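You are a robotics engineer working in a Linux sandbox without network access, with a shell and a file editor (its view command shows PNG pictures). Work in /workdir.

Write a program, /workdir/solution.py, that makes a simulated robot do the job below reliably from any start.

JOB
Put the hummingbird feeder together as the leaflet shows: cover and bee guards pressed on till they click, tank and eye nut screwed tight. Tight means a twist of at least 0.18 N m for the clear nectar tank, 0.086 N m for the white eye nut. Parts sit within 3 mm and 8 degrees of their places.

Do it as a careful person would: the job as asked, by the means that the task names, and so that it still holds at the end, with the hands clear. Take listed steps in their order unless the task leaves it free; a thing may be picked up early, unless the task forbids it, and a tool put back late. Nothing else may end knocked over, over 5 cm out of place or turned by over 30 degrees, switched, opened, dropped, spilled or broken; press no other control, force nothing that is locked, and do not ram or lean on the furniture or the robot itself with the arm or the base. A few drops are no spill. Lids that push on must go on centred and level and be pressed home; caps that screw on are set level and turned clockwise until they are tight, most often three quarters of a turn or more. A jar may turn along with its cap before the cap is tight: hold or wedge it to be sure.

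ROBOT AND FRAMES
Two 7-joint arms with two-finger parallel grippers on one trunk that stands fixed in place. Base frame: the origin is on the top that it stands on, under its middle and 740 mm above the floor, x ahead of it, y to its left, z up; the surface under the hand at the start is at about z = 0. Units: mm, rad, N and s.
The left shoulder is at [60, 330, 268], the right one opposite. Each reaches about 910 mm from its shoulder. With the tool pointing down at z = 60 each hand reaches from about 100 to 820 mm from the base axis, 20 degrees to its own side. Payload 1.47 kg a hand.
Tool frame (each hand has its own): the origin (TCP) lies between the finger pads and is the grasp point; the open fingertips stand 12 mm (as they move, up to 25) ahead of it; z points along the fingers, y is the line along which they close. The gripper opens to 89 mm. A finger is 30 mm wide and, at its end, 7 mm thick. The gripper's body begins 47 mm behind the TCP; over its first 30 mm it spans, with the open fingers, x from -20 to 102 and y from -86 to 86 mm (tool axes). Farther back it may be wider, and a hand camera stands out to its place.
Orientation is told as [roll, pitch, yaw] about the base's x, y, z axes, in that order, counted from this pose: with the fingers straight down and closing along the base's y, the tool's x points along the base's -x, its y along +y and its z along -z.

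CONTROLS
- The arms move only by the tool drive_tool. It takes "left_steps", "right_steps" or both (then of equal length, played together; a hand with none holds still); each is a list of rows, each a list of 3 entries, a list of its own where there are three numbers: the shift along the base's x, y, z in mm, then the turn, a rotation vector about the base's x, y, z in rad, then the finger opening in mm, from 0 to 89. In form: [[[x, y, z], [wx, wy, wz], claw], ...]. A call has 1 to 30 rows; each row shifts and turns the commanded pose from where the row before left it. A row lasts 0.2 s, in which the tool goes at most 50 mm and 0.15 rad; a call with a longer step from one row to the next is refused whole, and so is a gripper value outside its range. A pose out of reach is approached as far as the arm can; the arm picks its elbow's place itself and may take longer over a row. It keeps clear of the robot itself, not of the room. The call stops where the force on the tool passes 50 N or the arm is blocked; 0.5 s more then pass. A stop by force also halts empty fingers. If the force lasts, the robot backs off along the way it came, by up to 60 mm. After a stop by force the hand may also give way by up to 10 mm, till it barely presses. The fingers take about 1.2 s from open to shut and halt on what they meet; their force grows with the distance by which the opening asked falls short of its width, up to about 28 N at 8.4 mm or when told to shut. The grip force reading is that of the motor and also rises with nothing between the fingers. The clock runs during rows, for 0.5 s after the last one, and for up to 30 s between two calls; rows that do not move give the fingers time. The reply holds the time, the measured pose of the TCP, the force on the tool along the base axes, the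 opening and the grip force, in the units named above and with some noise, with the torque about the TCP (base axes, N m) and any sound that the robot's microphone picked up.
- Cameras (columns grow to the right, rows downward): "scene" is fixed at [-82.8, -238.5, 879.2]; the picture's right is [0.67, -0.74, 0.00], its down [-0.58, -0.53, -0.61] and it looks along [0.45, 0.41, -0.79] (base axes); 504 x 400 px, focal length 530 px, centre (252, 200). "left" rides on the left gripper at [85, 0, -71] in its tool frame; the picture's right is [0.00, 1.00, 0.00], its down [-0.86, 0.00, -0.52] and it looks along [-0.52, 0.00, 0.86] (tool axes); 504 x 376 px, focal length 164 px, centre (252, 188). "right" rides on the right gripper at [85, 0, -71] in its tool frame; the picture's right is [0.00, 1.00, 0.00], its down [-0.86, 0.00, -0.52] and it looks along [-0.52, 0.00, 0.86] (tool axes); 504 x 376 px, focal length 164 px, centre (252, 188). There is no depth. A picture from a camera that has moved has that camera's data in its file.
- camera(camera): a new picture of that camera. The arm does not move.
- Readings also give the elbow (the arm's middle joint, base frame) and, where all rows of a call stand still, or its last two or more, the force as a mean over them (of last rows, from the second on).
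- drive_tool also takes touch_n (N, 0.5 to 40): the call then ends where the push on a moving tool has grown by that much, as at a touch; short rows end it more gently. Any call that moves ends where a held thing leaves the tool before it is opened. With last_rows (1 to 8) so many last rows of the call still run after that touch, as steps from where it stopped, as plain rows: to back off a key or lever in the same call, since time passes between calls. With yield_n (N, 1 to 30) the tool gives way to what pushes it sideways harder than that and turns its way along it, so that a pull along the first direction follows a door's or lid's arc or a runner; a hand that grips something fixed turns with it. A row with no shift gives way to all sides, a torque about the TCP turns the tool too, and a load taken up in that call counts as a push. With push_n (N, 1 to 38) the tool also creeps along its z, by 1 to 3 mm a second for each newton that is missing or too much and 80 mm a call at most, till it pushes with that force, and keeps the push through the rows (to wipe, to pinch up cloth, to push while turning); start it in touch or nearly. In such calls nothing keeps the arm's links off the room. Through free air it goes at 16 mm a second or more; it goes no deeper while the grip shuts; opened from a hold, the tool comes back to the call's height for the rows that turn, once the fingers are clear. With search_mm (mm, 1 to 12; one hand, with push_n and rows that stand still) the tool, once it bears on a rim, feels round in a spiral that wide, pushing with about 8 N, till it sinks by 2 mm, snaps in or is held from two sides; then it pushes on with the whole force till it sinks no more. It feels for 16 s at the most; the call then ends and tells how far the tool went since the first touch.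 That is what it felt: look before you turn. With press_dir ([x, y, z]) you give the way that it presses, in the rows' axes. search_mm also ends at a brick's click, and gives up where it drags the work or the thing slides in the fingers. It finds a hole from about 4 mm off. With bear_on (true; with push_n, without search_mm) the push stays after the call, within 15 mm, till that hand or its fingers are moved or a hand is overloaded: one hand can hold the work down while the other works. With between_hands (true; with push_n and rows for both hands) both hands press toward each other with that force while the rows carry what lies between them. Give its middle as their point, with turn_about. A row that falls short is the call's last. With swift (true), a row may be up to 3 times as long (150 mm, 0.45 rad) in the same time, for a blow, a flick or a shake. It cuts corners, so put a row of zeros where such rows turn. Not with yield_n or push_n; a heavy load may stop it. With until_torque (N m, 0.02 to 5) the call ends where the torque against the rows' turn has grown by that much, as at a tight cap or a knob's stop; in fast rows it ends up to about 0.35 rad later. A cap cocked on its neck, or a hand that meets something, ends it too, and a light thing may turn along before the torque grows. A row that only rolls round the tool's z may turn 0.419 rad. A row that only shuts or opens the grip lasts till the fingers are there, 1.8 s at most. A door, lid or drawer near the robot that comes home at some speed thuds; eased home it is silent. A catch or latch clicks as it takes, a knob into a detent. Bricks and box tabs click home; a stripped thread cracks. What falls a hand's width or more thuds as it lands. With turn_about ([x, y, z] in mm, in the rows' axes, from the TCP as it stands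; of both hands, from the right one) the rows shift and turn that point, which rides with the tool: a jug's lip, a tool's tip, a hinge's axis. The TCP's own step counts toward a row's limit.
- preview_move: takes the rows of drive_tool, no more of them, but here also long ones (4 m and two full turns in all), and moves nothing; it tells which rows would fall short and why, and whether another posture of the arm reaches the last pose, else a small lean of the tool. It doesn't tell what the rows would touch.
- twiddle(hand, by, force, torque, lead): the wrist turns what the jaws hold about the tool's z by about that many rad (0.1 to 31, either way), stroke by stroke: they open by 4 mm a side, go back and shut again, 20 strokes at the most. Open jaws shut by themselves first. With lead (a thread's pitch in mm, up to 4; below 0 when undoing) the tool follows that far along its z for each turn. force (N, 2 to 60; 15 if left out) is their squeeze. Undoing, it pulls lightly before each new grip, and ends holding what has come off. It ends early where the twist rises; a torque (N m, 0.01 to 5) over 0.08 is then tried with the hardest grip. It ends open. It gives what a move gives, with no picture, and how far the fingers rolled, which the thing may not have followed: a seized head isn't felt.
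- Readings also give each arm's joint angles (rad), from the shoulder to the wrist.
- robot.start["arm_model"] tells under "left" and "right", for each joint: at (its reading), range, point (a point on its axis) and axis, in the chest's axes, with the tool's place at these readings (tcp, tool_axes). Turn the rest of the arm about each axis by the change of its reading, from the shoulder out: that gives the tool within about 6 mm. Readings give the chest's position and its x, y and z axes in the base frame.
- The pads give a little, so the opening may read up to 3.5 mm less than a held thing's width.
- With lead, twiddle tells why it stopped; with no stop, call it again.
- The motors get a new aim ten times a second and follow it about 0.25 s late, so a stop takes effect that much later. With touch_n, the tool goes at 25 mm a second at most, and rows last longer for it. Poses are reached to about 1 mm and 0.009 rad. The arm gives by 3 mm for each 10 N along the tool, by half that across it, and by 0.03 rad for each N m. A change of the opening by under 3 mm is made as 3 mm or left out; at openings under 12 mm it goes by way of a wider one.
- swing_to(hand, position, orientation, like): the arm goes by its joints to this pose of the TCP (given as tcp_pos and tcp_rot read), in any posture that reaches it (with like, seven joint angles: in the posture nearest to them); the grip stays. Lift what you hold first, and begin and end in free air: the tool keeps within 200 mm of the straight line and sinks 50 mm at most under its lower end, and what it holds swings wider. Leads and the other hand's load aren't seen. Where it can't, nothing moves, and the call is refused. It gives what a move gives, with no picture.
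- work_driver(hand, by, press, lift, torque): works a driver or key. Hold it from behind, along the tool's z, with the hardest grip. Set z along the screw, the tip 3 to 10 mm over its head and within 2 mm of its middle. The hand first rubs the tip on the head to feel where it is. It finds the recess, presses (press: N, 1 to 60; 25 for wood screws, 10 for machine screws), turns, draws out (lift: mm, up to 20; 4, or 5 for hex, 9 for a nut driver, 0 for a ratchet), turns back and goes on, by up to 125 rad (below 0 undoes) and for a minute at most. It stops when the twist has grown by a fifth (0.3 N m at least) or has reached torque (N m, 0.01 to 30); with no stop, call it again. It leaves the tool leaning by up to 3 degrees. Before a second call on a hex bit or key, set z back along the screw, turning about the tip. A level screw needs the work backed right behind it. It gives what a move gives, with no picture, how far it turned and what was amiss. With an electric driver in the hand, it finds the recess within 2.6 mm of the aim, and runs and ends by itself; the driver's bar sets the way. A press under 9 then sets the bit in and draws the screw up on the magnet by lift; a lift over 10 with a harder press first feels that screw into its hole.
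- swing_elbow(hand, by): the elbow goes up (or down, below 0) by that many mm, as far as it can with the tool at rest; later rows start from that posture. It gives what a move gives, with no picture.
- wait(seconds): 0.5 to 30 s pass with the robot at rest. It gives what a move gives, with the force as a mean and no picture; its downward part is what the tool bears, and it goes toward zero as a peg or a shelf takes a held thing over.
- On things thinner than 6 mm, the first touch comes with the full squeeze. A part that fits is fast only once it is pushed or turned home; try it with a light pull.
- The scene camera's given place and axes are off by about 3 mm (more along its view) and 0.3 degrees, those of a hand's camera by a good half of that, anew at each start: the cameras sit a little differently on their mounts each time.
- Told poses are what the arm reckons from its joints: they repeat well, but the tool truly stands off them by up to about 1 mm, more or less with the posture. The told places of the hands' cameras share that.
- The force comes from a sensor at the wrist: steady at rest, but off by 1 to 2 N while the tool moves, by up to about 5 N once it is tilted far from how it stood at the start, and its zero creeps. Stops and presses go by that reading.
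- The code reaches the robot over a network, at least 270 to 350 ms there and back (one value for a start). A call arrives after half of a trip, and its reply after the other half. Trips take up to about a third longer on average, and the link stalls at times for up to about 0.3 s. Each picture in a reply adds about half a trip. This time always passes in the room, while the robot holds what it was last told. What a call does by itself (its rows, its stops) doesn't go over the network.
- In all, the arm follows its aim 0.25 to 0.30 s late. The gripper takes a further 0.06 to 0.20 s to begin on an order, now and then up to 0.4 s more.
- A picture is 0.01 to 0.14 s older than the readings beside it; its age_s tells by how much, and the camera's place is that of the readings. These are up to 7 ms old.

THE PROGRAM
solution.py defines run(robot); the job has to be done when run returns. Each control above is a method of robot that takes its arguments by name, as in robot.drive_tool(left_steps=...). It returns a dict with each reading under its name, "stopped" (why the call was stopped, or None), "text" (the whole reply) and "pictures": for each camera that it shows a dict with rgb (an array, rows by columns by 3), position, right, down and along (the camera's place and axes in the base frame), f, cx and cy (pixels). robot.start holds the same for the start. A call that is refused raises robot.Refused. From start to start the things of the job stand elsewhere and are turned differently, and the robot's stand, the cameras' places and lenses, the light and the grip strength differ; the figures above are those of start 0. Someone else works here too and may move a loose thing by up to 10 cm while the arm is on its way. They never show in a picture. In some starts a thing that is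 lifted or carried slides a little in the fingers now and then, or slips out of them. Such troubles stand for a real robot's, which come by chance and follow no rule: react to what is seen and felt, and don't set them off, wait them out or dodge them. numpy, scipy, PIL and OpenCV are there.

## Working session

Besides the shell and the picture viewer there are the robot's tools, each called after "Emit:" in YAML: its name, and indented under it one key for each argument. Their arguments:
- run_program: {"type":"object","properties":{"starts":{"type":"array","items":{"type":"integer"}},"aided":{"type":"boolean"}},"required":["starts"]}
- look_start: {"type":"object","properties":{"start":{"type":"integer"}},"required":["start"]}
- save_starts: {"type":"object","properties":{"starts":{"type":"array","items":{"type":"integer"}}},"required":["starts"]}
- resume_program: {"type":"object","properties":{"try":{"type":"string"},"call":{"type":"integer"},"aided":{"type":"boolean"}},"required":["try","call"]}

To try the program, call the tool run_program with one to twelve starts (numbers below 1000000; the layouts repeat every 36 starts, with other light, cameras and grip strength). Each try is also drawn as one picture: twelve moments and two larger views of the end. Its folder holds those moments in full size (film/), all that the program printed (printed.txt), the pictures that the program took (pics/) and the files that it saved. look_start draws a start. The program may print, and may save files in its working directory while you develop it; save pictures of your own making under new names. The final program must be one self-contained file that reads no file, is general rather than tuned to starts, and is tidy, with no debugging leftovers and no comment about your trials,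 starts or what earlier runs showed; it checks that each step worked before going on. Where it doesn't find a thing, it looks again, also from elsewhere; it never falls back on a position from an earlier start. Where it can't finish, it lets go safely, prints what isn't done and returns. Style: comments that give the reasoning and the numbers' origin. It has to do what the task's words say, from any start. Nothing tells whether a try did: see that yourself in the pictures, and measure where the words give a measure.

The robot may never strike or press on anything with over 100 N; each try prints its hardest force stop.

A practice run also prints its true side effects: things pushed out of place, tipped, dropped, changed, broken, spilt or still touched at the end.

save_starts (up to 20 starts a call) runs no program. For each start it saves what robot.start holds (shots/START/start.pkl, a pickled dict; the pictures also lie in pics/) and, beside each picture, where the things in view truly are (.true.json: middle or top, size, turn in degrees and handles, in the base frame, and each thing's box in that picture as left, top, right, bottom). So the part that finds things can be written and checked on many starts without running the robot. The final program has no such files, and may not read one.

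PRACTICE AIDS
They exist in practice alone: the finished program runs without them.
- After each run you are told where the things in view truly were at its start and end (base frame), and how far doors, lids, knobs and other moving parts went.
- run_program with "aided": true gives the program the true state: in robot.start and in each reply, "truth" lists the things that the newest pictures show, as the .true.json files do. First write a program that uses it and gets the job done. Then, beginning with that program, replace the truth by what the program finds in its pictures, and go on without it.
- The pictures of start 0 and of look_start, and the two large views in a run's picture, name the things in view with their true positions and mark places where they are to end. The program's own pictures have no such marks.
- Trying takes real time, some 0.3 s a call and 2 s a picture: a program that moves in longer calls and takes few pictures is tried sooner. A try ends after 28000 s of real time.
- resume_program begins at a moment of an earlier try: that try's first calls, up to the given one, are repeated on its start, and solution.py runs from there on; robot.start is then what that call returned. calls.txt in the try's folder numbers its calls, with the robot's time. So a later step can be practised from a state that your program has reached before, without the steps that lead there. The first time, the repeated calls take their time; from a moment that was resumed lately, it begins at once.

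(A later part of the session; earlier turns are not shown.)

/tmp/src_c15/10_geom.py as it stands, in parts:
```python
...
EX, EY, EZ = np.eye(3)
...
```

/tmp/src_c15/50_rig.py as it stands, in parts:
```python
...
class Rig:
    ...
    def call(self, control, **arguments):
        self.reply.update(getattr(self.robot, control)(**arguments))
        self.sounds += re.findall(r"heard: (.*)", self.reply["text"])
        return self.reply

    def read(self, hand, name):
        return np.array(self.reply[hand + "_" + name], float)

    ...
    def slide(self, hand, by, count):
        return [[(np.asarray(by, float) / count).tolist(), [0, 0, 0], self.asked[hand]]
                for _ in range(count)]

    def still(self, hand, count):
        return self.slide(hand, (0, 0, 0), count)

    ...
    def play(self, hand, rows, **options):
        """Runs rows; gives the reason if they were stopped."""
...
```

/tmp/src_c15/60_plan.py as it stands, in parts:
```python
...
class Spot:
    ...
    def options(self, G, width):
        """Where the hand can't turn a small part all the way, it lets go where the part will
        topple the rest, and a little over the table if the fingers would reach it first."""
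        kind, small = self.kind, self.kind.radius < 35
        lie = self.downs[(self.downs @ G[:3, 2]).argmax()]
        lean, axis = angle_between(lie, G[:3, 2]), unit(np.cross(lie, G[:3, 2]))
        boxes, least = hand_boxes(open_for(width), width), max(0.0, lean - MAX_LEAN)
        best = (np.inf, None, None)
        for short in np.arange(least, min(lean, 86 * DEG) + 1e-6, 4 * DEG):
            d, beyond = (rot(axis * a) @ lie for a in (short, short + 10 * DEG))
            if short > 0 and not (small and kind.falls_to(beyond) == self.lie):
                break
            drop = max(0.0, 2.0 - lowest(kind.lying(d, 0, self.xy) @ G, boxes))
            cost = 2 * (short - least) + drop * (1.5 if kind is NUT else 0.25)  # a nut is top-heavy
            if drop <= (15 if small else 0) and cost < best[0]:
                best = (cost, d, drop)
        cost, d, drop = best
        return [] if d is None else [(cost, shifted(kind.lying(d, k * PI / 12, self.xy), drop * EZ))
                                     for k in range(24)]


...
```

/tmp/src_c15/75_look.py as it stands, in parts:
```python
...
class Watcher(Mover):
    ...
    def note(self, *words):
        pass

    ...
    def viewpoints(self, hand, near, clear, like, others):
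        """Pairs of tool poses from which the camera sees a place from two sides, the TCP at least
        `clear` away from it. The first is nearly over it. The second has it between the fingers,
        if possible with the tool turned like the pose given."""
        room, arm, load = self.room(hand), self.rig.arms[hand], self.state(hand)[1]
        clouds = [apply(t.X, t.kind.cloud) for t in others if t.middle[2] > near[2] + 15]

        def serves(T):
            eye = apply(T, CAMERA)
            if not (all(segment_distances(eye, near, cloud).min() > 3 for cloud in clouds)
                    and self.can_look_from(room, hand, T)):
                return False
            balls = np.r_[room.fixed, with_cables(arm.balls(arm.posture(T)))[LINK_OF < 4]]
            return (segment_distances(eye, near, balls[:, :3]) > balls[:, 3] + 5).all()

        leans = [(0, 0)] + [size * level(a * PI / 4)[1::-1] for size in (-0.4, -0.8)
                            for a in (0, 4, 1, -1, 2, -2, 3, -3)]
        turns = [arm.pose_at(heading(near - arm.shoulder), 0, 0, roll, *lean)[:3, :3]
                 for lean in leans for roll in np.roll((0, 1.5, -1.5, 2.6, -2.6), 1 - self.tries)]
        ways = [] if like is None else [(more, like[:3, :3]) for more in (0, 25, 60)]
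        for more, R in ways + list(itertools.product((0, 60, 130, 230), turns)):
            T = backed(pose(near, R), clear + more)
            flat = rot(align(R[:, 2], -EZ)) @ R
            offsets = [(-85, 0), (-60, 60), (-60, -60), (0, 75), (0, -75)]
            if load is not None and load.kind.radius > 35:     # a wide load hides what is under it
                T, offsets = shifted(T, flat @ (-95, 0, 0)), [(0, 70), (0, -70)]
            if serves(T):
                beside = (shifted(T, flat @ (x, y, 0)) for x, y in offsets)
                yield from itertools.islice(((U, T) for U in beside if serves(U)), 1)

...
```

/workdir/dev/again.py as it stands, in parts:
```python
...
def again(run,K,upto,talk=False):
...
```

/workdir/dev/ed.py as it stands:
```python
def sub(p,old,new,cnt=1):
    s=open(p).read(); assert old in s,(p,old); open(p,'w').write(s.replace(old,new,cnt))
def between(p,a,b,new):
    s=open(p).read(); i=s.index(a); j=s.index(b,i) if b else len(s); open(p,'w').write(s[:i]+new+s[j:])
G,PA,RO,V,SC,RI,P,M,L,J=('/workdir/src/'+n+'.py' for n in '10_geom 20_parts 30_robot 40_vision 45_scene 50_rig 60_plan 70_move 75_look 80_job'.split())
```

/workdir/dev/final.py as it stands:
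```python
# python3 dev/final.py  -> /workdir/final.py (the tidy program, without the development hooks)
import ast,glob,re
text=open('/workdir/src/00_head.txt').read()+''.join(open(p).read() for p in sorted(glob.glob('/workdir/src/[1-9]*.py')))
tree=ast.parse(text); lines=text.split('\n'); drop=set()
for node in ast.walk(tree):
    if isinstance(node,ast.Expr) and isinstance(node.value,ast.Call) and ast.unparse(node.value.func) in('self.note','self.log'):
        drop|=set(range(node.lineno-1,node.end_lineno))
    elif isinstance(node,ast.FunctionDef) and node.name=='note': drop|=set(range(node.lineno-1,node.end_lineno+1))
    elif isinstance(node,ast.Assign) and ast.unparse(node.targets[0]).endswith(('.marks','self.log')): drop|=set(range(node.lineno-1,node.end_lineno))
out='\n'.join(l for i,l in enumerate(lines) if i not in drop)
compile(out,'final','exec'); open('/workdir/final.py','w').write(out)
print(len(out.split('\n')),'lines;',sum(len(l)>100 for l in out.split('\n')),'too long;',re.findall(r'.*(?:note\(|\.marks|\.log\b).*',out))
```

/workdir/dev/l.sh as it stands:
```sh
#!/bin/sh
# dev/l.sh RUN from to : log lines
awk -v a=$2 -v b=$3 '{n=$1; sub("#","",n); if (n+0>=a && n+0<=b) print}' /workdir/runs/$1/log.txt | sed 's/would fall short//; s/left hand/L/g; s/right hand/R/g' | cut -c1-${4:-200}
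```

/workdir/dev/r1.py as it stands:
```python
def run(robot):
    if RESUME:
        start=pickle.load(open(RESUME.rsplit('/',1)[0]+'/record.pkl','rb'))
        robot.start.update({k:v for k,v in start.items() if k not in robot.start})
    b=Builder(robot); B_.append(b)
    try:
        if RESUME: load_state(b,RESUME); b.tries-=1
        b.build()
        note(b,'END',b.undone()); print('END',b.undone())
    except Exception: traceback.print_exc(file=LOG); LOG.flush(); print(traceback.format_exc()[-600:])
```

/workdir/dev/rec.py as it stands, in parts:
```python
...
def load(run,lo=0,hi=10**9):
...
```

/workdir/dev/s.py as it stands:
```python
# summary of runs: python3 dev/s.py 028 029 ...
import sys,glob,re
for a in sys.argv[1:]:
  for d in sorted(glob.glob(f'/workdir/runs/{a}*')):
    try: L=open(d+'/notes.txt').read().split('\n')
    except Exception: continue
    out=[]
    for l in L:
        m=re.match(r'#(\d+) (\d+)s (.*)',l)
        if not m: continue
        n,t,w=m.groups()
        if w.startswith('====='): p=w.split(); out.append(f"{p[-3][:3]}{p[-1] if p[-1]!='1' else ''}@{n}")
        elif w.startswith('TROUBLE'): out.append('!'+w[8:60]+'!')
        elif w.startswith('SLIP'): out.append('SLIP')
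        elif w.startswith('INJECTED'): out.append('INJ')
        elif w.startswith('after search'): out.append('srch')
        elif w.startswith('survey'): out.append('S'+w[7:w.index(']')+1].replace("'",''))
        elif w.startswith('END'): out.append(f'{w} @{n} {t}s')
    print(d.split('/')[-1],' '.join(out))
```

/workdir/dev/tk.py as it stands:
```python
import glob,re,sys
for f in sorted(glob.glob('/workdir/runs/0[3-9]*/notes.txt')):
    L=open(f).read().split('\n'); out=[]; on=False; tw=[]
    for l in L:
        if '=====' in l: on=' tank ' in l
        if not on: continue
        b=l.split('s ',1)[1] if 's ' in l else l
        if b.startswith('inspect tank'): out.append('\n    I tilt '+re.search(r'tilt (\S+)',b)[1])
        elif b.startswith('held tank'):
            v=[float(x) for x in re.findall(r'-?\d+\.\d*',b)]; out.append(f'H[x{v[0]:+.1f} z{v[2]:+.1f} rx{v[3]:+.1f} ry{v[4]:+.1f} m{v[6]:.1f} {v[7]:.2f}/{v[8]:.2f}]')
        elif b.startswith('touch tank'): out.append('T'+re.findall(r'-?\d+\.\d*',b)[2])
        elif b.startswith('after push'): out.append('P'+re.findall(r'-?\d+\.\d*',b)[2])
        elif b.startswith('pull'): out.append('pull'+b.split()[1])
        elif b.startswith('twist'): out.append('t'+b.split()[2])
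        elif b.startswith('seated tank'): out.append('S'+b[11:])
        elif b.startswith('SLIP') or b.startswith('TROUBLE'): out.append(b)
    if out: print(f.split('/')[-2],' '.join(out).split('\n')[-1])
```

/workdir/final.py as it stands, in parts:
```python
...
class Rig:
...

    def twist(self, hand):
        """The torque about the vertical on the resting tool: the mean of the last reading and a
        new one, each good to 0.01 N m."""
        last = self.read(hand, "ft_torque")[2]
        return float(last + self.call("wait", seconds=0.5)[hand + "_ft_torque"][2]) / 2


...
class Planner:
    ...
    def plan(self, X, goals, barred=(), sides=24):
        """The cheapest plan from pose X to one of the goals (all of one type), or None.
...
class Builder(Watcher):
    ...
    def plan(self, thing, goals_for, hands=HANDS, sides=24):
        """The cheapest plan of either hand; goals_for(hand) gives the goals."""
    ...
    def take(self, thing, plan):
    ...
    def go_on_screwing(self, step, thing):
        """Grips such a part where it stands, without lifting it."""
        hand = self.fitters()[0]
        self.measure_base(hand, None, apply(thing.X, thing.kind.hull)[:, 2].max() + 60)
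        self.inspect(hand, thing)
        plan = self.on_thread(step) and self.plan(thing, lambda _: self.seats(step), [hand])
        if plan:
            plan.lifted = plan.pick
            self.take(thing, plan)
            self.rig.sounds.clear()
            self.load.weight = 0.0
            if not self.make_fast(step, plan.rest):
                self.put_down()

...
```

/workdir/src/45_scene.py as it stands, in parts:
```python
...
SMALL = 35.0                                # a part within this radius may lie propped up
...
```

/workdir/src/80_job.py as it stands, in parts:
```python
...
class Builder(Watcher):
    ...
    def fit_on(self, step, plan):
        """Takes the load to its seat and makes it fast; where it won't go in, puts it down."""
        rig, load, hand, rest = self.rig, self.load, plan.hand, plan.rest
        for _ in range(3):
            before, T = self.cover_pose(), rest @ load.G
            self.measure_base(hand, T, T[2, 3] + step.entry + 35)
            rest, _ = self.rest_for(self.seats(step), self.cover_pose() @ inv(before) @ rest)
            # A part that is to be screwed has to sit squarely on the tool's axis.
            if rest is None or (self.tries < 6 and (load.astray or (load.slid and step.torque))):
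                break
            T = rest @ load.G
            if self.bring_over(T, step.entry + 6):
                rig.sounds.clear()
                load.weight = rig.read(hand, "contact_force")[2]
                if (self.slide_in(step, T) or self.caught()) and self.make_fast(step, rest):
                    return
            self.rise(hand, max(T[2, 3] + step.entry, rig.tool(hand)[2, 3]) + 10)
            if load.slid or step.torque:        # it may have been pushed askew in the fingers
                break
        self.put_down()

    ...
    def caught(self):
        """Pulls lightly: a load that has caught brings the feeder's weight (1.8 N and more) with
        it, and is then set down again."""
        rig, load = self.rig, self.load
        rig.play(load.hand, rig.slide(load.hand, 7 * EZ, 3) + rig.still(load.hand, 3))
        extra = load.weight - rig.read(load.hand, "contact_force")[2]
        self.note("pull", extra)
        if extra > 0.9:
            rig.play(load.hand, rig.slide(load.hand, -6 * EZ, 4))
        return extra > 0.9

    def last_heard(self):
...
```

```bash
cd /workdir && grep -n "pull" runs/056_start*/notes.txt; head -c 1500 runs/056_start73/log.txt; echo; K=$(grep "pull" runs/056_start73/notes.txt | head -1 | sed 's/#\([0-9]*\).*/\1/'); echo $K; dev/l.sh 056_start73 $((K-14)) $((K+2)) 420
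```

```text
runs/056_start126/notes.txt:171:#703 1266s pull 1.80
runs/056_start126/notes.txt:215:#857 1625s pull 2.50
runs/056_start68/notes.txt:156:#578 965s pull 1.80
runs/056_start68/notes.txt:197:#733 1283s pull 2.90
runs/056_start69/notes.txt:159:#596 993s pull 1.80
runs/056_start69/notes.txt:221:#856 1518s pull 3.00
runs/056_start71/notes.txt:164:#614 1067s pull 2.30
runs/056_start71/notes.txt:223:#851 1574s pull 2.70
runs/056_start72/notes.txt:155:#572 959s pull -0.20
runs/056_start72/notes.txt:184:#649 1191s pull -0.20
runs/056_start72/notes.txt:191:#665 1230s pull -0.10
runs/056_start72/notes.txt:199:#705 1302s pull -0.20
runs/056_start72/notes.txt:202:#719 1337s pull -0.40
runs/056_start72/notes.txt:205:#735 1375s pull 0.20
runs/056_start72/notes.txt:213:#772 1448s pull 0.00
runs/056_start72/notes.txt:216:#788 1483s pull 0.00
runs/056_start72/notes.txt:220:#802 1513s pull 0.10
runs/056_start72/notes.txt:228:#842 1584s pull 0.00
runs/056_start72/notes.txt:231:#855 1616s pull -0.10
runs/056_start72/notes.txt:234:#867 1647s pull 0.10
runs/056_start72/notes.txt:242:#905 1716s pull 0.30
runs/056_start72/notes.txt:245:#918 1746s pull -0.30
runs/056_start72/notes.txt:248:#930 1776s pull 0.30
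runs/056_start72/notes.txt:256:#966 1841s pull 0.20
runs/056_start72/notes.txt:259:#982 1874s pull -0.10
runs/056_start72/notes.txt:262:#997 1904s pull 0.20
runs/056_start72/notes.txt:270:#1038 1972s pull -0.10
runs/056_start72/notes.txt:273:#1051 2007s pull 0.20
runs/056_start72/notes.txt:276:#1067 2047s pull 0.10
runs/056_start72/notes.txt:284:#1107 2119s pull 0.30
runs/056_start72/notes.txt:287:#1121 2149s pull 0.30
runs/056_start72/notes.txt:290:#1134 2179s pull 0.20
runs/056_start72/notes.txt:298:#1173 2242s pull 0.00
runs/056_start72/notes.txt:301:#1189 2274s pull 0.40
runs/056_start72/notes.txt:304:#1205 2308s pull 0.10
runs/056_start72/notes.txt:312:#1242 2374s pull 0.50
runs/056_start72/notes.txt:315:#1255 2404s pull 0.20
runs/056_start72/notes.txt:318:#1271 2436s pull 0.00
runs/056_start72/notes.txt:326:#1312 2507s pull 0.00
runs/056_start72/notes.txt:329:#1328 2543s pull -0.10
runs/056_start72/notes.txt:332:#1341 2577s pull 0.20
runs/056_start72/notes.txt:341:#1385 2654s pull -0.10
runs/056_start72/notes.txt:344:#1400 2688s pull 0.20
runs/056_start72/notes.txt:347:#1413 2723s pull 0.10
runs/056_start72/notes.txt:355:#1454 2798s pull 0.10
runs/056_start72/notes.txt:358:#1467 2834s pull 0.10
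runs/056_start72/notes.txt:361:#1480 2867s pull 0.20
runs/056_start72/notes.txt:369:#1528 2944s pull 0.60
runs/056_start72/notes.txt:372:#1541 2972s pull 0.10
runs/056_start72/notes.txt:375:#1554 2999s pull 0.70
runs/056_start72/notes.txt:383:#1598 3067s pull -0.10
runs/056_start72/notes.txt:386:#1611 3097s pull 0.40
runs/056_start72/notes.txt:389:#1627 3132s pull 0.70
runs/056_start73/notes.txt:144:#568 873s pull 1.70
runs/056_start73/notes.txt:186:#724 1215s pull 2.50
1 cam l 
2 cam l 
3 cam r 
4 dri l 2  p [452.4, 96.6, 349.2] r [0. 0. 0.] F [0.0, -0.3, -0.4] Tz -0.01 op 88.7 sw 0 q7 -2.608 
5 dri l 6  p [452.7, 96.6, 349.4] r [ 0.   -0.    0.81] F [0.1, -0.1, 0.0] Tz 0.0 op 88.7 sw 0 q7 -1.803 
6 dri r 1  p [365.7, -282.6, 350.5] r [-0. -0.  0.] F [0.2, 0.0, -0.3] Tz 0.01 op 88.7 sw 50 q7 -2.438 
7 dri r 9  p [366.6, -282.3, 350.0] r [-0.    0.   -1.19] F [0.1, 0.0, 0.0] Tz 0.0 op 88.7 sw 31 q7 -1.452 
8 swi r 0 {'by': 400} p [366.5, -282.8, 350.1] r [-0.    0.   -1.19] F [0.2, -0.1, 0.1] Tz 0.0 op 88.7 sw 15 q7 -1.632 ['right hand out of reach, approached as far as the arm can: row 1']
9 pre r 
10 dri r 30  p [314.7, -617.8, 350.4] r [-0.    0.    2.59] F [-0.1, 0.0, 0.1] Tz 0.01 op 88.7 sw 15 q7 -0.127 
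11 dri r 8  p [259.2, -675.6, 350.0] r [-0.    0.    2.09] F [0.2, 0.0, -0.2] Tz 0.01 op 88.7 sw 14 q7 0.166 
12 pre l 
13 dri l 27  p [278.4, 641.6, 300.0] r [-0.    0.   -2.19] F [0.1, 0.0, 0.2] Tz 0.0 op 88.7 sw -12 q7 0.148 
14 cam l 
15 pre l 
16 dri l 6  p [368.9, 772.6, 300.9] r [ 0.    0.5  -2.18] F [0.0, 0.0, -0.3] Tz 0.01 op 88.7 sw -5 q7 0.096 
17 cam l 
18 pre l 
19 dri l 15  p [598.2, 377.2, 299.1] r [-0.    0.5  -3.06] F [0.0, 0.2, -0.3] Tz 0.01 op 88.7 sw -1 q7 0.012 
20 cam l 
21 pre l 
22 dri l 8  p [438.5, 363.7, 300.3] r [-0.    0.01 -3.05] F [0.2, 0.3, -0.1] Tz 0.01 op 88.7 sw -2 q7 0.03 
23 cam l 
24 pre l 
25 dri l 12  p [328.4, 61.4, 299.8] r [0.   0.   2.36] F [0.1, 0.3, 0.2] Tz 0.0 op 88.7 sw 7 q7 -0.087 
26 cam
568
554 dri l 25  p [472.8, -155.2, 208.6] r [-0.    0.   -1.82] F [-0.8, 0.4, 0.8] Tz 0.01 op 52.8 sw 3 q7 2.155 
555 cam l 
556 dri l 2  p [405.1, -137.5, 207.4] r [-0.    0.   -1.81] F [-0.6, 0.7, 0.4] Tz 0.01 op 52.8 sw 2 q7 2.239 
557 cam l 
#557 834s held tank [ 0.76 -0.11  1.86] [ 0.78 -0.69 -0.09] moved 2.06 found 0.60 0.87
#557 834s feeder covered basin [427.9 -46.3  16. ] yaw -89.0 tilt 0.0 0.90 turn 0.00 0.90 [427.9 -46.3  16. ] yaw -89.0 tilt 0.0
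558 pre l 
559 dri l 3  p [427.3, -46.6, 203.4] r [-0.    0.   -1.81] F [-0.5, 0.4, 0.2] Tz 0.0 op 52.8 sw 2 q7 2.103 
560 dri l 13 {'touch_n': 4} p [428.9, -47.0, 178.7] r [ 0.    0.   -1.81] F [-0.7, 0.4, 0.3] Tz 0.02 op 52.8 sw 2 q7 2.103 
561 dri l 1  p [428.3, -45.5, 178.6] r [ 0.    0.   -1.81] F [-0.7, 0.7, 0.2] Tz 0.03 op 52.8 sw 2 q7 2.101 
562 dri l 1  p [428.1, -46.7, 178.5] r [-0.01  0.   -1.82] F [-0.6, 0.5, 0.3] Tz 0.01 op 52.8 sw 2 q7 2.1 
563 dri l 1  p [428.1, -46.5, 178.0] r [ 0.   -0.01 -1.81] F [-0.6, 0.5, 0.1] Tz 0.01 op 52.8 sw 2 q7 2.096 
564 dri l 24 {'touch_n': 7} p [428.4, -46.9, 162.4] r [ 0.01 -0.01 -1.81] F [-0.7, 0.8, 1.6] Tz 0.02 op 52.8 sw 2 q7 2.098 ['stopped in row 16 (L): touch']
#564 848s touch tank [ 0.44 -0.68  9.7 ]
565 wai l 0 {'seconds': 0.5} p [427.8, -45.9, 162.6] r [ 0.   -0.01 -1.81] F [-0.6, 0.6, 1.2] Tz 0.02 op 52.8 sw 2 q7 2.096 
566 dri l 24 {'push_n': 7, 'until_torque': 0.108} p [427.9, -47.4, 159.0] r [ 0.01  0.   -0.16] F [-1.5, 0.4, 5.9] Tz 0.06 op 52.8 sw -8 q7 -2.386 
567 wai l 0 {'seconds': 0.5} p [427.9, -47.4, 159.0] r [ 0.01  0.   -0.16] F [-1.4, 0.3, 6.0] Tz 0.06 op 52.8 sw -8 q7 -2.386 
#567 870s twist 0.04 4.62 False [427.9 -47.4 159. ] [-1.4  0.3  6. ]
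568 dri l 6  p [427.6, -45.7, 162.0] r [ 0.    0.   -0.16] F [-0.5, 0.6, -1.6] Tz 0.02 op 52.8 sw -7 q7 -2.398 
#568 873s pull 1.70
569 dri l 4  p [427.5, -47.2, 159.2] r [ 0.01  0.   -0.16] F [-1.8, 0.3, 5.0] Tz 0.05 op 52.8 sw -8 q7 -2.386 
570 dri l 15  p [428.5, -45.8, 157.6] r [-0.01 -0.01 -1.88] F [-0.7, 0.7, 0.8] Tz 0.01 op 66.1 sw 0 q7 2.04 
```

```bash
cd /workdir && cp -r src /tmp/src_c16 && python3 - <<'E'
exec(open('dev/ed.py').read())
sub(J,'''        rig.play(load.hand, rig.slide(load.hand, 7 * EZ, 3) + rig.still(load.hand, 3))
        extra = load.weight - rig.read(load.hand, "contact_force")[2]
        self.note("pull", extra)
        if extra > 0.9:
            rig.play(load.hand, rig.slide(load.hand, -6 * EZ, 4))
        return extra > 0.9
''','''        rig.play(load.hand, rig.slide(load.hand, 9 * EZ, 3) + rig.still(load.hand, 4))
        extra = load.weight - rig.read(load.hand, "contact_force")[2]
        self.note("pull", extra)
        if extra > 0.9:
            rig.play(load.hand, rig.slide(load.hand, -8 * EZ, 5))
        return extra > 0.9
''')
sub(J,'''        """Pulls lightly: a load that has caught brings the feeder's weight (1.8 N and more) with
        it, and is then set down again."""''','''        """Pulls lightly: a load that has caught brings the feeder's weight (1.8 N and more) with
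        it, and is then set down again. Half of the way only takes the arm's give out."""''')
sub(J,'''                rig.sounds.clear()
                load.weight = rig.read(hand, "contact_force")[2]
''','''                load.weight = rig.call("wait", seconds=1)[hand + "_contact_force"][2]
                rig.sounds.clear()
''')
sub(P,'self.kind.radius < 35','self.kind.radius < SMALL')
sub(L,'load.kind.radius > 35:     #','load.kind.radius > SMALL:      #')
E
sed -n 8,14p src/45_scene.py; sed -n 296,312p src/60_plan.py; sed -n 100,112p src/75_look.py; grep -n "weight" src/*.py; cat dev/all.sh; cat mk.sh
```

```text
ANY_WAY = (5, 5, 5, 0.3, 0.3, 0.3)          # the same for one that is propped up on another
BELIEVED, CLEAR = 0.3, 0.5                  # ratings: it is there; its pose is beyond doubt
CLOSE = 280.0                               # a camera this near tells how a small part lies
SMALL = 35.0                                # a part within this radius may lie propped up
TABLE_MIDDLE = np.array([350.0, 0, 0])      # of what the two arms reach
PROBES = np.array([(1, 0, 0), (-1, 0, 0), (0, 1, 0), (0, -1, 0), (0, 0, 0.5)])
ALL_WAYS = [unit(d) for d in itertools.product((-1, 0, 1), repeat=3) if any(d)]
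        return (np.minimum(lean, MAX_LEAN) / (50 * DEG)) ** 2 + np.maximum(lean - MAX_LEAN, 0) * 2

    def options(self, G, width):
        """Where the hand can't turn a small part all the way, it lets go where the part will
        topple the rest, and a little over the table if the fingers would reach it first."""
        kind, small = self.kind, self.kind.radius < SMALL
        lie = self.downs[(self.downs @ G[:3, 2]).argmax()]
        lean, axis = angle_between(lie, G[:3, 2]), unit(np.cross(lie, G[:3, 2]))
        boxes, least = hand_boxes(open_for(width), width), max(0.0, lean - MAX_LEAN)
        best = (np.inf, None, None)
        for short in np.arange(least, min(lean, 86 * DEG) + 1e-6, 4 * DEG):
            d, beyond = (rot(axis * a) @ lie for a in (short, short + 10 * DEG))
            if short > 0 and not (small and kind.falls_to(beyond) == self.lie):
                break
            drop = max(0.0, 2.0 - lowest(kind.lying(d, 0, self.xy) @ G, boxes))
            cost = 2 * (short - least) + drop * (1.5 if kind is NUT else 0.25)  # a nut is top-heavy
            if drop <= (15 if small else 0) and cost < best[0]:
        turns = [arm.pose_at(heading(near - arm.shoulder), 0, 0, roll, *lean)[:3, :3]
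                 for lean in leans for roll in np.roll((0, 1.5, -1.5, 2.6, -2.6), 1 - self.tries)]
        ways = [] if like is None else [(more, like[:3, :3]) for more in (0, 25, 60)]
        for more, R in ways + list(itertools.product((0, 60, 130, 230), turns)):
            T = backed(pose(near, R), clear + more)
            flat = rot(align(R[:, 2], -EZ)) @ R
            offsets = [(-85, 0), (-60, 60), (-60, -60), (0, 75), (0, -75)]
            if load is not None and load.kind.radius > SMALL:      # a wide load hides what is under it
                T, offsets = shifted(T, flat @ (-95, 0, 0)), [(0, 70), (0, -70)]
            if serves(T):
                beside = (shifted(T, flat @ (x, y, 0)) for x, y in offsets)
                yield from itertools.islice(((U, T) for U in beside if serves(U)), 1)

src/20_parts.py:19:    def __init__(self, name, colour, solids, fold, weight_at, lies, grips=(), count=1,
src/20_parts.py:23:        self.weight_at, self.bore = np.array(weight_at, float), bore
src/20_parts.py:38:        """Set down with direction d lowest, it topples till its weight can sink no further."""
src/20_parts.py:40:        arms = self.hull - self.weight_at
src/40_vision.py:244:                offset, weight = picture_edges(picture, kind.colour, uv, normals, outline, reach)
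src/40_vision.py:246:                              normals, outline, weight))
src/40_vision.py:260:            for picture, local, edge, normals, outline, weight in terms:
src/40_vision.py:271:                w = weight / (1 + (miss / (0.35 * reach)) ** 2) * min(1, 40 / len(q)) / 0.3 ** 2
src/40_vision.py:274:                hits.append(((np.abs(miss) < 1.0) & (weight > 0))[outline])
src/45_scene.py:26:        self.weights = [sample(p.open_view(leaflet), uv)
src/45_scene.py:32:        layers = zip(self.pictures, self.pixels, self.weights)
src/45_scene.py:33:        return (sum(sample(image(p), uv) * weight for p, uv, weight in layers)
src/45_scene.py:34:                / np.maximum(sum(self.weights), 0.1))
src/60_plan.py:379:        cloud, middle = apply(X, self.kind.cloud), apply(X, self.kind.weight_at)
src/70_move.py:18:        self.weight = 0.0       # the upward force read just before it was lowered to its seat
src/80_job.py:402:                load.weight = rig.call("wait", seconds=1)[hand + "_contact_force"][2]
src/80_job.py:468:        """Pulls lightly: a load that has caught brings the feeder's weight (1.8 N and more) with
src/80_job.py:472:        extra = load.weight - rig.read(load.hand, "contact_force")[2]
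src/80_job.py:624:            self.load.weight = 0.0
#!/bin/sh
# dev/all.sh SEED layouts...   -> /tmp/sim/all_SEED.txt
cd /workdir; s=$1; shift; : > /tmp/sim/all_$s.txt
echo "$@" | tr ' ' '\n' | xargs -P ${PAR:-2} -I{} sh -c "timeout 1500 python3 dev/sim.py {} $s 2>&1 | grep -v ^Trouble | tail -4 | cut -c1-420 >> /tmp/sim/all_$s.txt"
#!/bin/sh
# ./mk.sh [runs/NNN_startS/state_CALL.pkl]   (dev build with logging)
cd /workdir && (cat src/[1-8]*.py dev/log.py; if [ -n "$1" ]; then echo "RESUME='/workdir/$1'"; else echo "RESUME=None"; fi; cat dev/r1.py) > solution.py && python3 -m py_compile solution.py
```

```bash
cd /workdir && python3 - <<'E'
exec(open('dev/ed.py').read())
sub(J,'''load.weight = rig.call("wait", seconds=1)[hand + "_contact_force"][2]''','''load.weight = rig.upward(hand)''')
sub(J,'''            plan.lifted = plan.pick
            self.take(thing, plan)
            self.rig.sounds.clear()
            self.load.weight = 0.0
''','''            plan.lifted, weight = plan.pick, self.rig.upward(hand)
            self.take(thing, plan)
            self.rig.sounds.clear()
            self.load.weight = weight
''')
sub(RI,'''    def twist(self, hand):''','''    def upward(self, hand):
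        """The upward force on the resting tool, as a mean over a second."""
        return float(self.call("wait", seconds=1)[hand + "_contact_force"][2])

    def twist(self, hand):''')
sub(L,'load.kind.radius > SMALL:      # a wide load hides what is under it','load.kind.radius > SMALL:   # a wide load hides what is under it')
E
python3 dev/final.py; DROP=0.12 DIST=1 dev/all.sh 71 0 27; cat /tmp/sim/all_71.txt
```

```text
3029 lines; 0 too long; ['            r, g, b = cv2.split(np.log(rgb / table))', '            return r - g, g - b, b * max(1.0, 0.55 / math.log(261 / table[2]))']
The tank is screwed on with 0.38 N m.
The eye nut is screwed on with 0.38 N m.
27 71 DONE 839 calls 66s aside 2 | ['moved perch [ 269. -111.    8.]', 'drop perch', 'drop flower', 'HIT 375 right -1.55 50.00', 'drop bee guard', 'drop bee guard', 'HIT 428 right -0.52 50.00', 'drop bee guard'] ['the grip on the perch failed']
The tank is screwed on with 0.38 N m.
The eye nut is screwed on with 0.38 N m.
0 71 DONE 814 calls 362s aside 2 | ['swing 54', 'swing 64', 'swing 76', 'draw', 'moved perch [413. 136.   8.]', 'drop bee guard', 'HIT 516 right -2.50 50.00', 'HIT 517 right -3.34 50.00'] ['the grip on the perch failed', 'the bee guard has slipped out', 'the eye nut has slipped out']
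```

```bash
cd /workdir && grep -n "HIT" -B14 -A4 dev/sim.py | head -80; ls /tmp/sim | tail
```

```text
70-            for _ in range(m*(norm(d)+norm(w)>0)):
71-                U=pose(T[:3,3]+np.array(d)/m,rot(np.array(w)/m)@T[:3,:3]); q2,why=s.solve(h,U,q)
72-                if q2 is None: return f'would fall short row {n+1} {why}'
73-                T,q=U,q2
74-                if real: s.T[h],s.q[h]=T,q; s.carry(h); s.hits(h)
75-            if real: s.grip(h,op)
76-        return 'every row is in reach'
77-    def carry(s,h):
78-        if s.held and s.held[0]==h: s.held[1].X=s.T[h]@s.held[2]
79-    def hits(s,h):
80-        if s.quiet or (SEATING[0] and TARGET[0] and TARGET[0].kind is TANK and norm(s.T[h][:2,3]-TARGET[0].X[:2,3])<10): return
81-        t=s.held[1] if s.held and s.held[0]==h else None
82-        r=Room(ARMS[h],MAST,[u for u in TRUE if u is not t],None); g=r.gap(s.T[h],hand_boxes(s.op[h]))
83-        r2=Room(ARMS[h],MAST,[],LEAF); g2=r2.gap(s.T[h],hand_boxes(s.op[h]))+10
84:        if min(g,g2,lowest(s.T[h],hand_boxes(s.op[h])))<-.5 and not(EV and EV[-1].startswith(f'HIT {NC[0]+1} ')): event('HIT',NC[0]+1,h,g,g2)
85-    def grip(s,h,op):
86-        if s.held and s.held[0]==h:
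87-            if op>s.op[h]+2: s.release(); s.op[h]=op
88-        elif op==0 and s.op[h]>0:
9_1
9_71
9_72
all_0.txt
all_1.txt
all_11.txt
all_21.txt
all_71.txt
all_72.txt
one_18.txt
```

```bash
cd /workdir && ./mk.sh
```

```text
(no output)
```

Emit:
run_program:
  starts: [72,108,74,75,76,77]

```text
start 72: the program ran to its end; ended at 1572 s after 899 calls; force stops 0; side effects: none; picture: runs/057_start72/film.png
truly, at the start (base frame, mm): feeder basin middle [456.0, 264.0, 12.0], turned -98.0 degrees; green perch middle [55.0, 174.0, 8.0], turned -32.0 degrees; white feeder flower middle [473.0, 60.0, 6.0], turned 11.0 degrees; green perch middle [206.0, 243.0, 8.0], turned 144.0 degrees; white feeder flower middle [557.0, -33.0, 6.0], turned 31.0 degrees; green perch middle [362.0, 53.0, 8.0], turned -136.0 degrees; white feeder flower middle [427.0, -97.0, 6.0], turned 12.0 degrees; green perch middle [352.0, 195.0, 8.0], turned 27.0 degrees; white feeder flower middle [362.0, -102.0, 6.0], turned -8.0 degrees; red rain hat middle [375.0, 494.0, 15.0], turned -174.0 degrees; green ant moat middle [497.0, 514.0, 11.0], turned 164.0 degrees; feeder cover middle [177.0, 534.0, 16.0], turned 60.0 degrees; yellow bee guard middle [503.0, -26.0, 8.0], turned -118.0 degrees; yellow bee guard middle [423.0, -26.0, 8.0], turned 19.0 degrees; yellow bee guard middle [319.0, -52.0, 8.0], turned 162.0 degrees; yellow bee guard middle [457.0, -160.0, 8.0], turned 108.0 degrees
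truly, at the end (base frame, mm): feeder basin middle [462.0, 252.0, 12.0], turned -154.0 degrees; green perch middle [439.0, 340.0, 29.0], turned 105.0 degrees; white feeder flower middle [475.0, 208.0, 34.0], turned -4.0 degrees; green perch middle [484.0, 165.0, 29.0], turned -75.0 degrees; white feeder flower middle [451.0, 297.0, 34.0], turned 32.0 degrees; green perch middle [374.0, 230.0, 29.0], turned -165.0 degrees; white feeder flower middle [418.0, 242.0, 34.0], turned 50.0 degrees; green perch middle [549.0, 275.0, 29.0], turned 15.0 degrees; white feeder flower middle [506.0, 265.0, 34.0], turned 87.0 degrees; red rain hat middle [462.0, 253.0, 151.0], turned 112.0 degrees; green ant moat middle [462.0, 253.0, 177.0], turned 93.0 degrees; feeder cover middle [462.0, 252.0, 32.0], turned -75.0 degrees; yellow bee guard middle [473.0, 208.0, 47.0], turned -132.0 degrees; yellow bee guard middle [450.0, 297.0, 47.0], turned 5.0 degrees; yellow bee guard middle [417.0, 241.0, 47.0], turned 157.0 degrees; clear nectar tank middle [462.0, 252.0, 114.0], turned -76.0 degrees
The tank is screwed on with 0.28 N m.
The eye nut is screwed on with 0.13 N m.
END []

start 108: the program ran to its end; ended at 1556 s after 865 calls; force stops 0; side effects: none; picture: runs/057_start108/film.png
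truly, at the start (base frame, mm): feeder basin middle [456.0, 264.0, 12.0], turned -98.0 degrees; green perch middle [55.0, 174.0, 8.0], turned -32.0 degrees; white feeder flower middle [473.0, 60.0, 6.0], turned 11.0 degrees; green perch middle [206.0, 243.0, 8.0], turned 144.0 degrees; white feeder flower middle [557.0, -33.0, 6.0], turned 31.0 degrees; green perch middle [362.0, 53.0, 8.0], turned -136.0 degrees; white feeder flower middle [427.0, -97.0, 6.0], turned 12.0 degrees; green perch middle [352.0, 195.0, 8.0], turned 27.0 degrees; white feeder flower middle [362.0, -102.0, 6.0], turned -8.0 degrees; red rain hat middle [375.0, 494.0, 15.0], turned -174.0 degrees; green ant moat middle [497.0, 514.0, 11.0], turned 164.0 degrees; feeder cover middle [177.0, 534.0, 16.0], turned 60.0 degrees; yellow bee guard middle [503.0, -26.0, 8.0], turned -118.0 degrees; yellow bee guard middle [423.0, -26.0, 8.0], turned 19.0 degrees; yellow bee guard middle [319.0, -52.0, 8.0], turned 162.0 degrees; yellow bee guard middle [457.0, -160.0, 8.0], turned 108.0 degrees
truly, at the end (base frame, mm): feeder basin middle [465.0, 254.0, 12.0], turned -165.0 degrees; green perch middle [461.0, 344.0, 29.0], turned 92.0 degrees; white feeder flower middle [467.0, 207.0, 34.0], turned -16.0 degrees; green perch middle [468.0, 164.0, 29.0], turned -88.0 degrees; white feeder flower middle [464.0, 299.0, 34.0], turned -51.0 degrees; green perch middle [375.0, 250.0, 29.0], turned -178.0 degrees; white feeder flower middle [420.0, 253.0, 34.0], turned 38.0 degrees; green perch middle [555.0, 257.0, 29.0], turned 2.0 degrees; white feeder flower middle [511.0, 257.0, 34.0], turned 74.0 degrees; red rain hat middle [465.0, 254.0, 151.0], turned 114.0 degrees; green ant moat middle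 [464.0, 254.0, 177.0], turned 91.0 degrees; feeder cover middle [465.0, 254.0, 32.0], turned -88.0 degrees; yellow bee guard middle [467.0, 208.0, 47.0], turned -143.0 degrees; yellow bee guard middle [419.0, 252.0, 47.0], turned -7.0 degrees; clear nectar tank middle [465.0, 254.0, 114.0], turned -88.0 degrees; white eye nut middle [465.0, 254.0, 209.0], turned 158.0 degrees
The tank is screwed on with 0.29 N m.
The eye nut is screwed on with 0.13 N m.
END []

start 74: the program ran to its end; ended at 1613 s after 953 calls; force stops 0; side effects: none; picture: runs/057_start74/film.png
truly, at the start (base frame, mm): feeder basin middle [477.0, 253.0, 12.0], turned 166.0 degrees; green perch middle [332.0, 218.0, 8.0], turned 92.0 degrees; white feeder flower middle [305.0, 310.0, 6.0], turned 127.0 degrees; green perch middle [171.0, -28.0, 8.0], turned 57.0 degrees; white feeder flower middle [495.0, 62.0, 6.0], turned -56.0 degrees; green perch middle [288.0, -106.0, 12.0], turned -130.0 degrees; white feeder flower middle [358.0, -82.0, 6.0], turned 66.0 degrees; green perch middle [125.0, 159.0, 8.0], turned 21.0 degrees; white feeder flower middle [201.0, -212.0, 6.0], turned 70.0 degrees; red rain hat middle [568.0, 516.0, 15.0], turned 93.0 degrees; green ant moat middle [391.0, 716.0, 11.0], turned 44.0 degrees; feeder cover middle [74.0, 499.0, 16.0], turned 82.0 degrees; yellow bee guard middle [383.0, 139.0, 8.0], turned 171.0 degrees; yellow bee guard middle [325.0, 39.0, 8.0], turned -37.0 degrees; yellow bee guard middle [432.0, 14.0, 8.0], turned 54.0 degrees; yellow bee guard middle [578.0, -111.0, 8.0], turned -19.0 degrees
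truly, at the end (base frame, mm): green perch middle [371.0, 284.0, 29.0], turned 160.0 degrees; white feeder flower middle [413.0, 271.0, 34.0], turned 88.0 degrees; green perch middle [540.0, 223.0, 29.0], turned -20.0 degrees; white feeder flower middle [439.0, 210.0, 34.0], turned -111.0 degrees; green perch middle [487.0, 338.0, 29.0], turned 70.0 degrees; green perch middle [425.0, 169.0, 29.0], turned -110.0 degrees; red rain hat middle [456.0, 254.0, 151.0], turned 42.0 degrees; green ant moat middle [456.0, 254.0, 177.0], turned -37.0 degrees; feeder cover middle [456.0, 254.0, 32.0], turned -20.0 degrees; white eye nut middle [456.0, 254.0, 209.0], turned -127.0 degrees; drying block middle [440.0, 625.0, 11.0], turned -90.0 degrees; honey biscuit box middle [315.0, -875.0, 20.0], turned 0.0 degrees; guava sweet box middle [180.0, -875.0, 17.0], turned 0.0 degrees
The tank is screwed on with 0.31 N m.
The eye nut is screwed on with 0.14 N m.
END []

start 75: the program ran to its end; ended at 1945 s after 1082 calls; force stops 0; side effects: none; picture: runs/057_start75/film.png
truly, at the start (base frame, mm): feeder basin middle [427.0, -126.0, 12.0], turned 81.0 degrees; green perch middle [281.0, -43.0, 8.0], turned -175.0 degrees; white feeder flower middle [457.0, -237.0, 6.0], turned 92.0 degrees; green perch middle [411.0, -458.0, 8.0], turned -145.0 degrees; white feeder flower middle [464.0, -298.0, 6.0], turned 167.0 degrees; green perch middle [380.0, -524.0, 8.0], turned 23.0 degrees; white feeder flower middle [265.0, -113.0, 6.0], turned 10.0 degrees; green perch middle [159.0, -419.0, 8.0], turned -108.0 degrees; white feeder flower middle [103.0, -185.0, 6.0], turned 75.0 degrees; red rain hat middle [462.0, 167.0, 15.0], turned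 -20.0 degrees; green ant moat middle [170.0, 284.0, 11.0], turned -76.0 degrees; feeder cover middle [206.0, 122.0, 16.0], turned -26.0 degrees; yellow bee guard middle [353.0, -368.0, 8.0], turned 161.0 degrees; yellow bee guard middle [454.0, 53.0, 8.0], turned 86.0 degrees; yellow bee guard middle [547.0, -270.0, 8.0], turned 123.0 degrees; yellow bee guard middle [418.0, -294.0, 8.0], turned -10.0 degrees
truly, at the end (base frame, mm): feeder basin middle [430.0, -126.0, 12.0], turned 2.0 degrees; green perch middle [344.0, -98.0, 29.0], turned 162.0 degrees; white feeder flower middle [388.0, -111.0, 34.0], turned 18.0 degrees; green perch middle [515.0, -155.0, 29.0], turned -18.0 degrees; white feeder flower middle [473.0, -140.0, 34.0], turned 125.0 degrees; green perch middle [458.0, -41.0, 29.0], turned 72.0 degrees; white feeder flower middle [415.0, -171.0, 34.0], turned -108.0 degrees; green perch middle [402.0, -212.0, 29.0], turned -108.0 degrees; white feeder flower middle [445.0, -84.0, 34.0], turned -72.0 degrees; red rain hat middle [430.0, -126.0, 151.0], turned -113.0 degrees; green ant moat middle [430.0, -126.0, 177.0], turned -99.0 degrees; feeder cover middle [430.0, -126.0, 32.0], turned 162.0 degrees; yellow bee guard middle [416.0, -170.0, 47.0], turned -115.0 degrees; yellow bee guard middle [474.0, -141.0, 47.0], turned -50.0 degrees; clear nectar tank middle [430.0, -126.0, 114.0], turned -136.0 degrees; white eye nut middle [430.0, -126.0, 209.0], turned 134.0 degrees
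The tank is screwed on with 0.28 N m.
The eye nut is screwed on with 0.13 N m.
END []

start 76: the program ran to its end; ended at 1706 s after 977 calls; force stops 0; side effects: none; picture: runs/057_start76/film.png
truly, at the start (base frame, mm): feeder basin middle [259.0, 166.0, 12.0], turned 105.0 degrees; white feeder flower middle [160.0, -19.0, 6.0], turned 1.0 degrees; green perch middle [464.0, 47.0, 8.0], turned 151.0 degrees; white feeder flower middle [581.0, -287.0, 6.0], turned -107.0 degrees; green perch middle [371.0, -324.0, 8.0], turned -81.0 degrees; white feeder flower middle [444.0, -93.0, 6.0], turned 171.0 degrees; green perch middle [390.0, -34.0, 8.0], turned -155.0 degrees; white feeder flower middle [521.0, -93.0, 6.0], turned 59.0 degrees; red rain hat middle [418.0, 296.0, 15.0], turned 0.0 degrees; green ant moat middle [651.0, 358.0, 11.0], turned -54.0 degrees; feeder cover middle [209.0, 486.0, 16.0], turned 110.0 degrees; yellow bee guard middle [360.0, -143.0, 8.0], turned -5.0 degrees; yellow bee guard middle [175.0, 66.0, 8.0], turned 177.0 degrees; yellow bee guard middle [333.0, -45.0, 8.0], turned -122.0 degrees; yellow bee guard middle [138.0, -136.0, 8.0], turned -172.0 degrees; clear nectar tank middle [587.0, 560.0, 27.0], turned 76.0 degrees
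truly, at the end (base frame, mm): feeder basin middle [265.0, 185.0, 12.0], turned 86.0 degrees; green perch middle [180.0, 215.0, 29.0], turned 161.0 degrees; white feeder flower middle [221.0, 199.0, 34.0], turned -128.0 degrees; green perch middle [295.0, 270.0, 29.0], turned 71.0 degrees; white feeder flower middle [279.0, 228.0, 34.0], turned -147.0 degrees; green perch middle [235.0, 100.0, 29.0], turned -109.0 degrees; feeder cover middle [265.0, 185.0, 32.0], turned -19.0 degrees; yellow bee guard middle [280.0, 229.0, 47.0], turned 155.0 degrees; yellow bee guard middle [222.0, 200.0, 47.0], turned 127.0 degrees; clear nectar tank middle [265.0, 185.0, 114.0], turned 99.0 degrees; white eye nut middle [265.0, 185.0, 209.0], turned 138.0 degrees; drying block middle [440.0, 525.0, 11.0], turned -90.0 degrees
The tank is screwed on with 0.31 N m.
The eye nut is screwed on with 0.13 N m.
END []

start 77: the program ran to its end; ended at 1451 s after 846 calls; force stops 0; side effects: none; picture: runs/057_start77/film.png
truly, at the start (base frame, mm): feeder basin middle [372.0, 220.0, 12.0], turned 176.0 degrees; green perch middle [340.0, 31.0, 8.0], turned 41.0 degrees; white feeder flower middle [573.0, -141.0, 6.0], turned 134.0 degrees; green perch middle [424.0, 115.0, 8.0], turned 151.0 degrees; white feeder flower middle [468.0, -69.0, 6.0], turned 91.0 degrees; green perch middle [199.0, 114.0, 8.0], turned 85.0 degrees; white feeder flower middle [101.0, 42.0, 6.0], turned -109.0 degrees; green perch middle [361.0, 126.0, 8.0], turned 102.0 degrees; white feeder flower middle [509.0, 264.0, 6.0], turned 88.0 degrees; red rain hat middle [472.0, 488.0, 15.0], turned 11.0 degrees; green ant moat middle [166.0, 426.0, 11.0], turned 138.0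 degrees; feeder cover middle [299.0, 466.0, 16.0], turned -88.0 degrees; yellow bee guard middle [430.0, -7.0, 8.0], turned 98.0 degrees; yellow bee guard middle [498.0, 66.0, 8.0], turned 80.0 degrees; yellow bee guard middle [263.0, -190.0, 8.0], turned 68.0 degrees; yellow bee guard middle [88.0, -67.0, 8.0], turned 25.0 degrees
truly, at the end (base frame, mm): feeder basin middle [380.0, 217.0, 12.0], turned 121.0 degrees; green perch middle [411.0, 133.0, 29.0], turned -70.0 degrees; white feeder flower middle [338.0, 202.0, 34.0], turned 56.0 degrees; green perch middle [465.0, 248.0, 29.0], turned 20.0 degrees; white feeder flower middle [396.0, 175.0, 34.0], turned 71.0 degrees; green perch middle [349.0, 302.0, 29.0], turned 110.0 degrees; green perch middle [295.0, 186.0, 29.0], turned -160.0 degrees; white feeder flower middle [364.0, 261.0, 34.0], turned 109.0 degrees; red rain hat middle [380.0, 218.0, 151.0], turned -44.0 degrees; green ant moat middle [380.0, 217.0, 177.0], turned 57.0 degrees; feeder cover middle [380.0, 217.0, 32.0], turned 110.0 degrees; yellow bee guard middle [337.0, 202.0, 47.0], turned -55.0 degrees; clear nectar tank middle [380.0, 217.0, 114.0], turned -113.0 degrees; white eye nut middle [380.0, 217.0, 209.0], turned 89.0 degrees; honey biscuit box middle [315.0, -875.0, 20.0], turned 0.0 degrees; drying block middle [440.0, 625.0, 11.0], turned -90.0 degrees
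The tank is screwed on with 0.30 N m.
The eye nut is screwed on with 0.14 N m.
END []
```

```bash
cd /workdir && python3 dev/s.py 057; grep -h "pull" runs/057_start*/notes.txt | tr '\n' ';'; python3 dev/tk.py | tail -6; python3 dev/ends.py 057 72:462,252 76:265,185 74:456,254
```

```text
057_start108 S[] cov@48 per@104 per@135 per@165 per2@192 per@227 flo@260 flo@291 !the grip on the flower failed! flo2@305 flo@337 flo@371 gua@410 gua@443 gua@475 gua@510 tan@550 hat@620 moa@651 nut@688 nut2@720 END [] @865 2046s
057_start72 S[] cov@46 per@101 per@137 per@174 per2@199 per@232 flo@268 flo@296 flo@329 flo@361 gua@391 gua@423 gua@462 gua@501 tan@554 hat@615 moa@645 nut@680 nut2@710 END [] @899 2241s
057_start74 S[] cov@47 per@99 per@160 per2@185 per@223 SLIP per@260 flo@294 flo@322 flo@352 flo@390 gua@422 gua@472 gua@510 !the grip on the bee guard failed! gua2@522 gua@562 tan@595 tan2@622 hat@688 moa@725 nut@760 nut2@787 nut3@817 END [] @953 1973s
057_start75 S[] cov@48 per@104 per@138 per@176 per@209 flo@241 flo@271 flo@302 flo@331 gua@385 gua@434 gua@473 gua@525 tan@561 tan2@628 hat@699 moa@730 nut@761 SLIP nut2@805 SLIP nut3@837 SLIP nut4@868 SLIP nut5@897 END [] @1082 2305s
057_start76 S[] cov@47 cov2@78 per@134 per@184 per@219 per@253 flo@289 flo@320 flo@350 flo@385 gua@415 gua@451 gua@497 gua@541 tan@593 tan2@653 hat@731 moa@764 moa2@792 nut@825 nut2@856 END [] @977 2154s
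057_start77 S[] cov@47 !the grip on the cover failed! cov2@104 per@145 per@172 per@202 per@233 flo@264 flo@293 flo@327 flo@359 gua@390 gua@426 gua@457 gua@489 tan@526 tan2@552 hat@616 moa@649 nut@680 nut2@720 END [] @846 1757s
#586 945s pull 2.00;#750 1384s pull 2.60;#582 970s pull 1.70;#739 1309s pull 2.60;#653 974s pull 1.80;#851 1373s pull 2.80;#661 1086s pull 1.70;#928 1593s pull 2.90;#691 1126s pull 2.00;#888 1633s pull 2.60;#583 859s pull 1.70;#750 1219s pull 2.90;057_start108     I tilt 0.0 H[x-1.5 z+1.7 rx-1.4 ry-1.4 m1.7 0.54/0.68] T10.1 t4.73 pull2.00 t9.29 t12.71 S 0.82 0.75
057_start72     I tilt 0.0 H[x+0.9 z+1.8 rx+0.6 ry-0.7 m2.2 0.58/0.84] T9.6 t4.67 pull1.70 t9.21 t12.36 S 0.82 0.80
057_start74     I tilt 0.0 H[x+1.3 z+1.4 rx-0.7 ry-0.7 m2.2 0.63/0.81] T9.7 t4.56 pull1.80 t9.12 t12.71 S 0.84 0.77
057_start75     I tilt 0.0 H[x-0.5 z+2.3 rx-0.1 ry-0.2 m1.3 0.64/0.72] T9.4 t4.68 pull1.70 t9.24 t12.29 S 0.79 0.79
057_start76     I tilt 0.0 H[x+0.6 z+2.1 rx-0.4 ry+0.3 m2.2 0.62/0.76] T9.8 t4.73 pull2.00 t9.28 t12.32 S 0.90 0.77
057_start77     I tilt 0.0 H[x+0.8 z+1.5 rx-0.2 ry+0.1 m1.9 0.59/0.74] T9.8 t4.63 pull1.70 t9.17 t12.62 S 0.80 0.75
```

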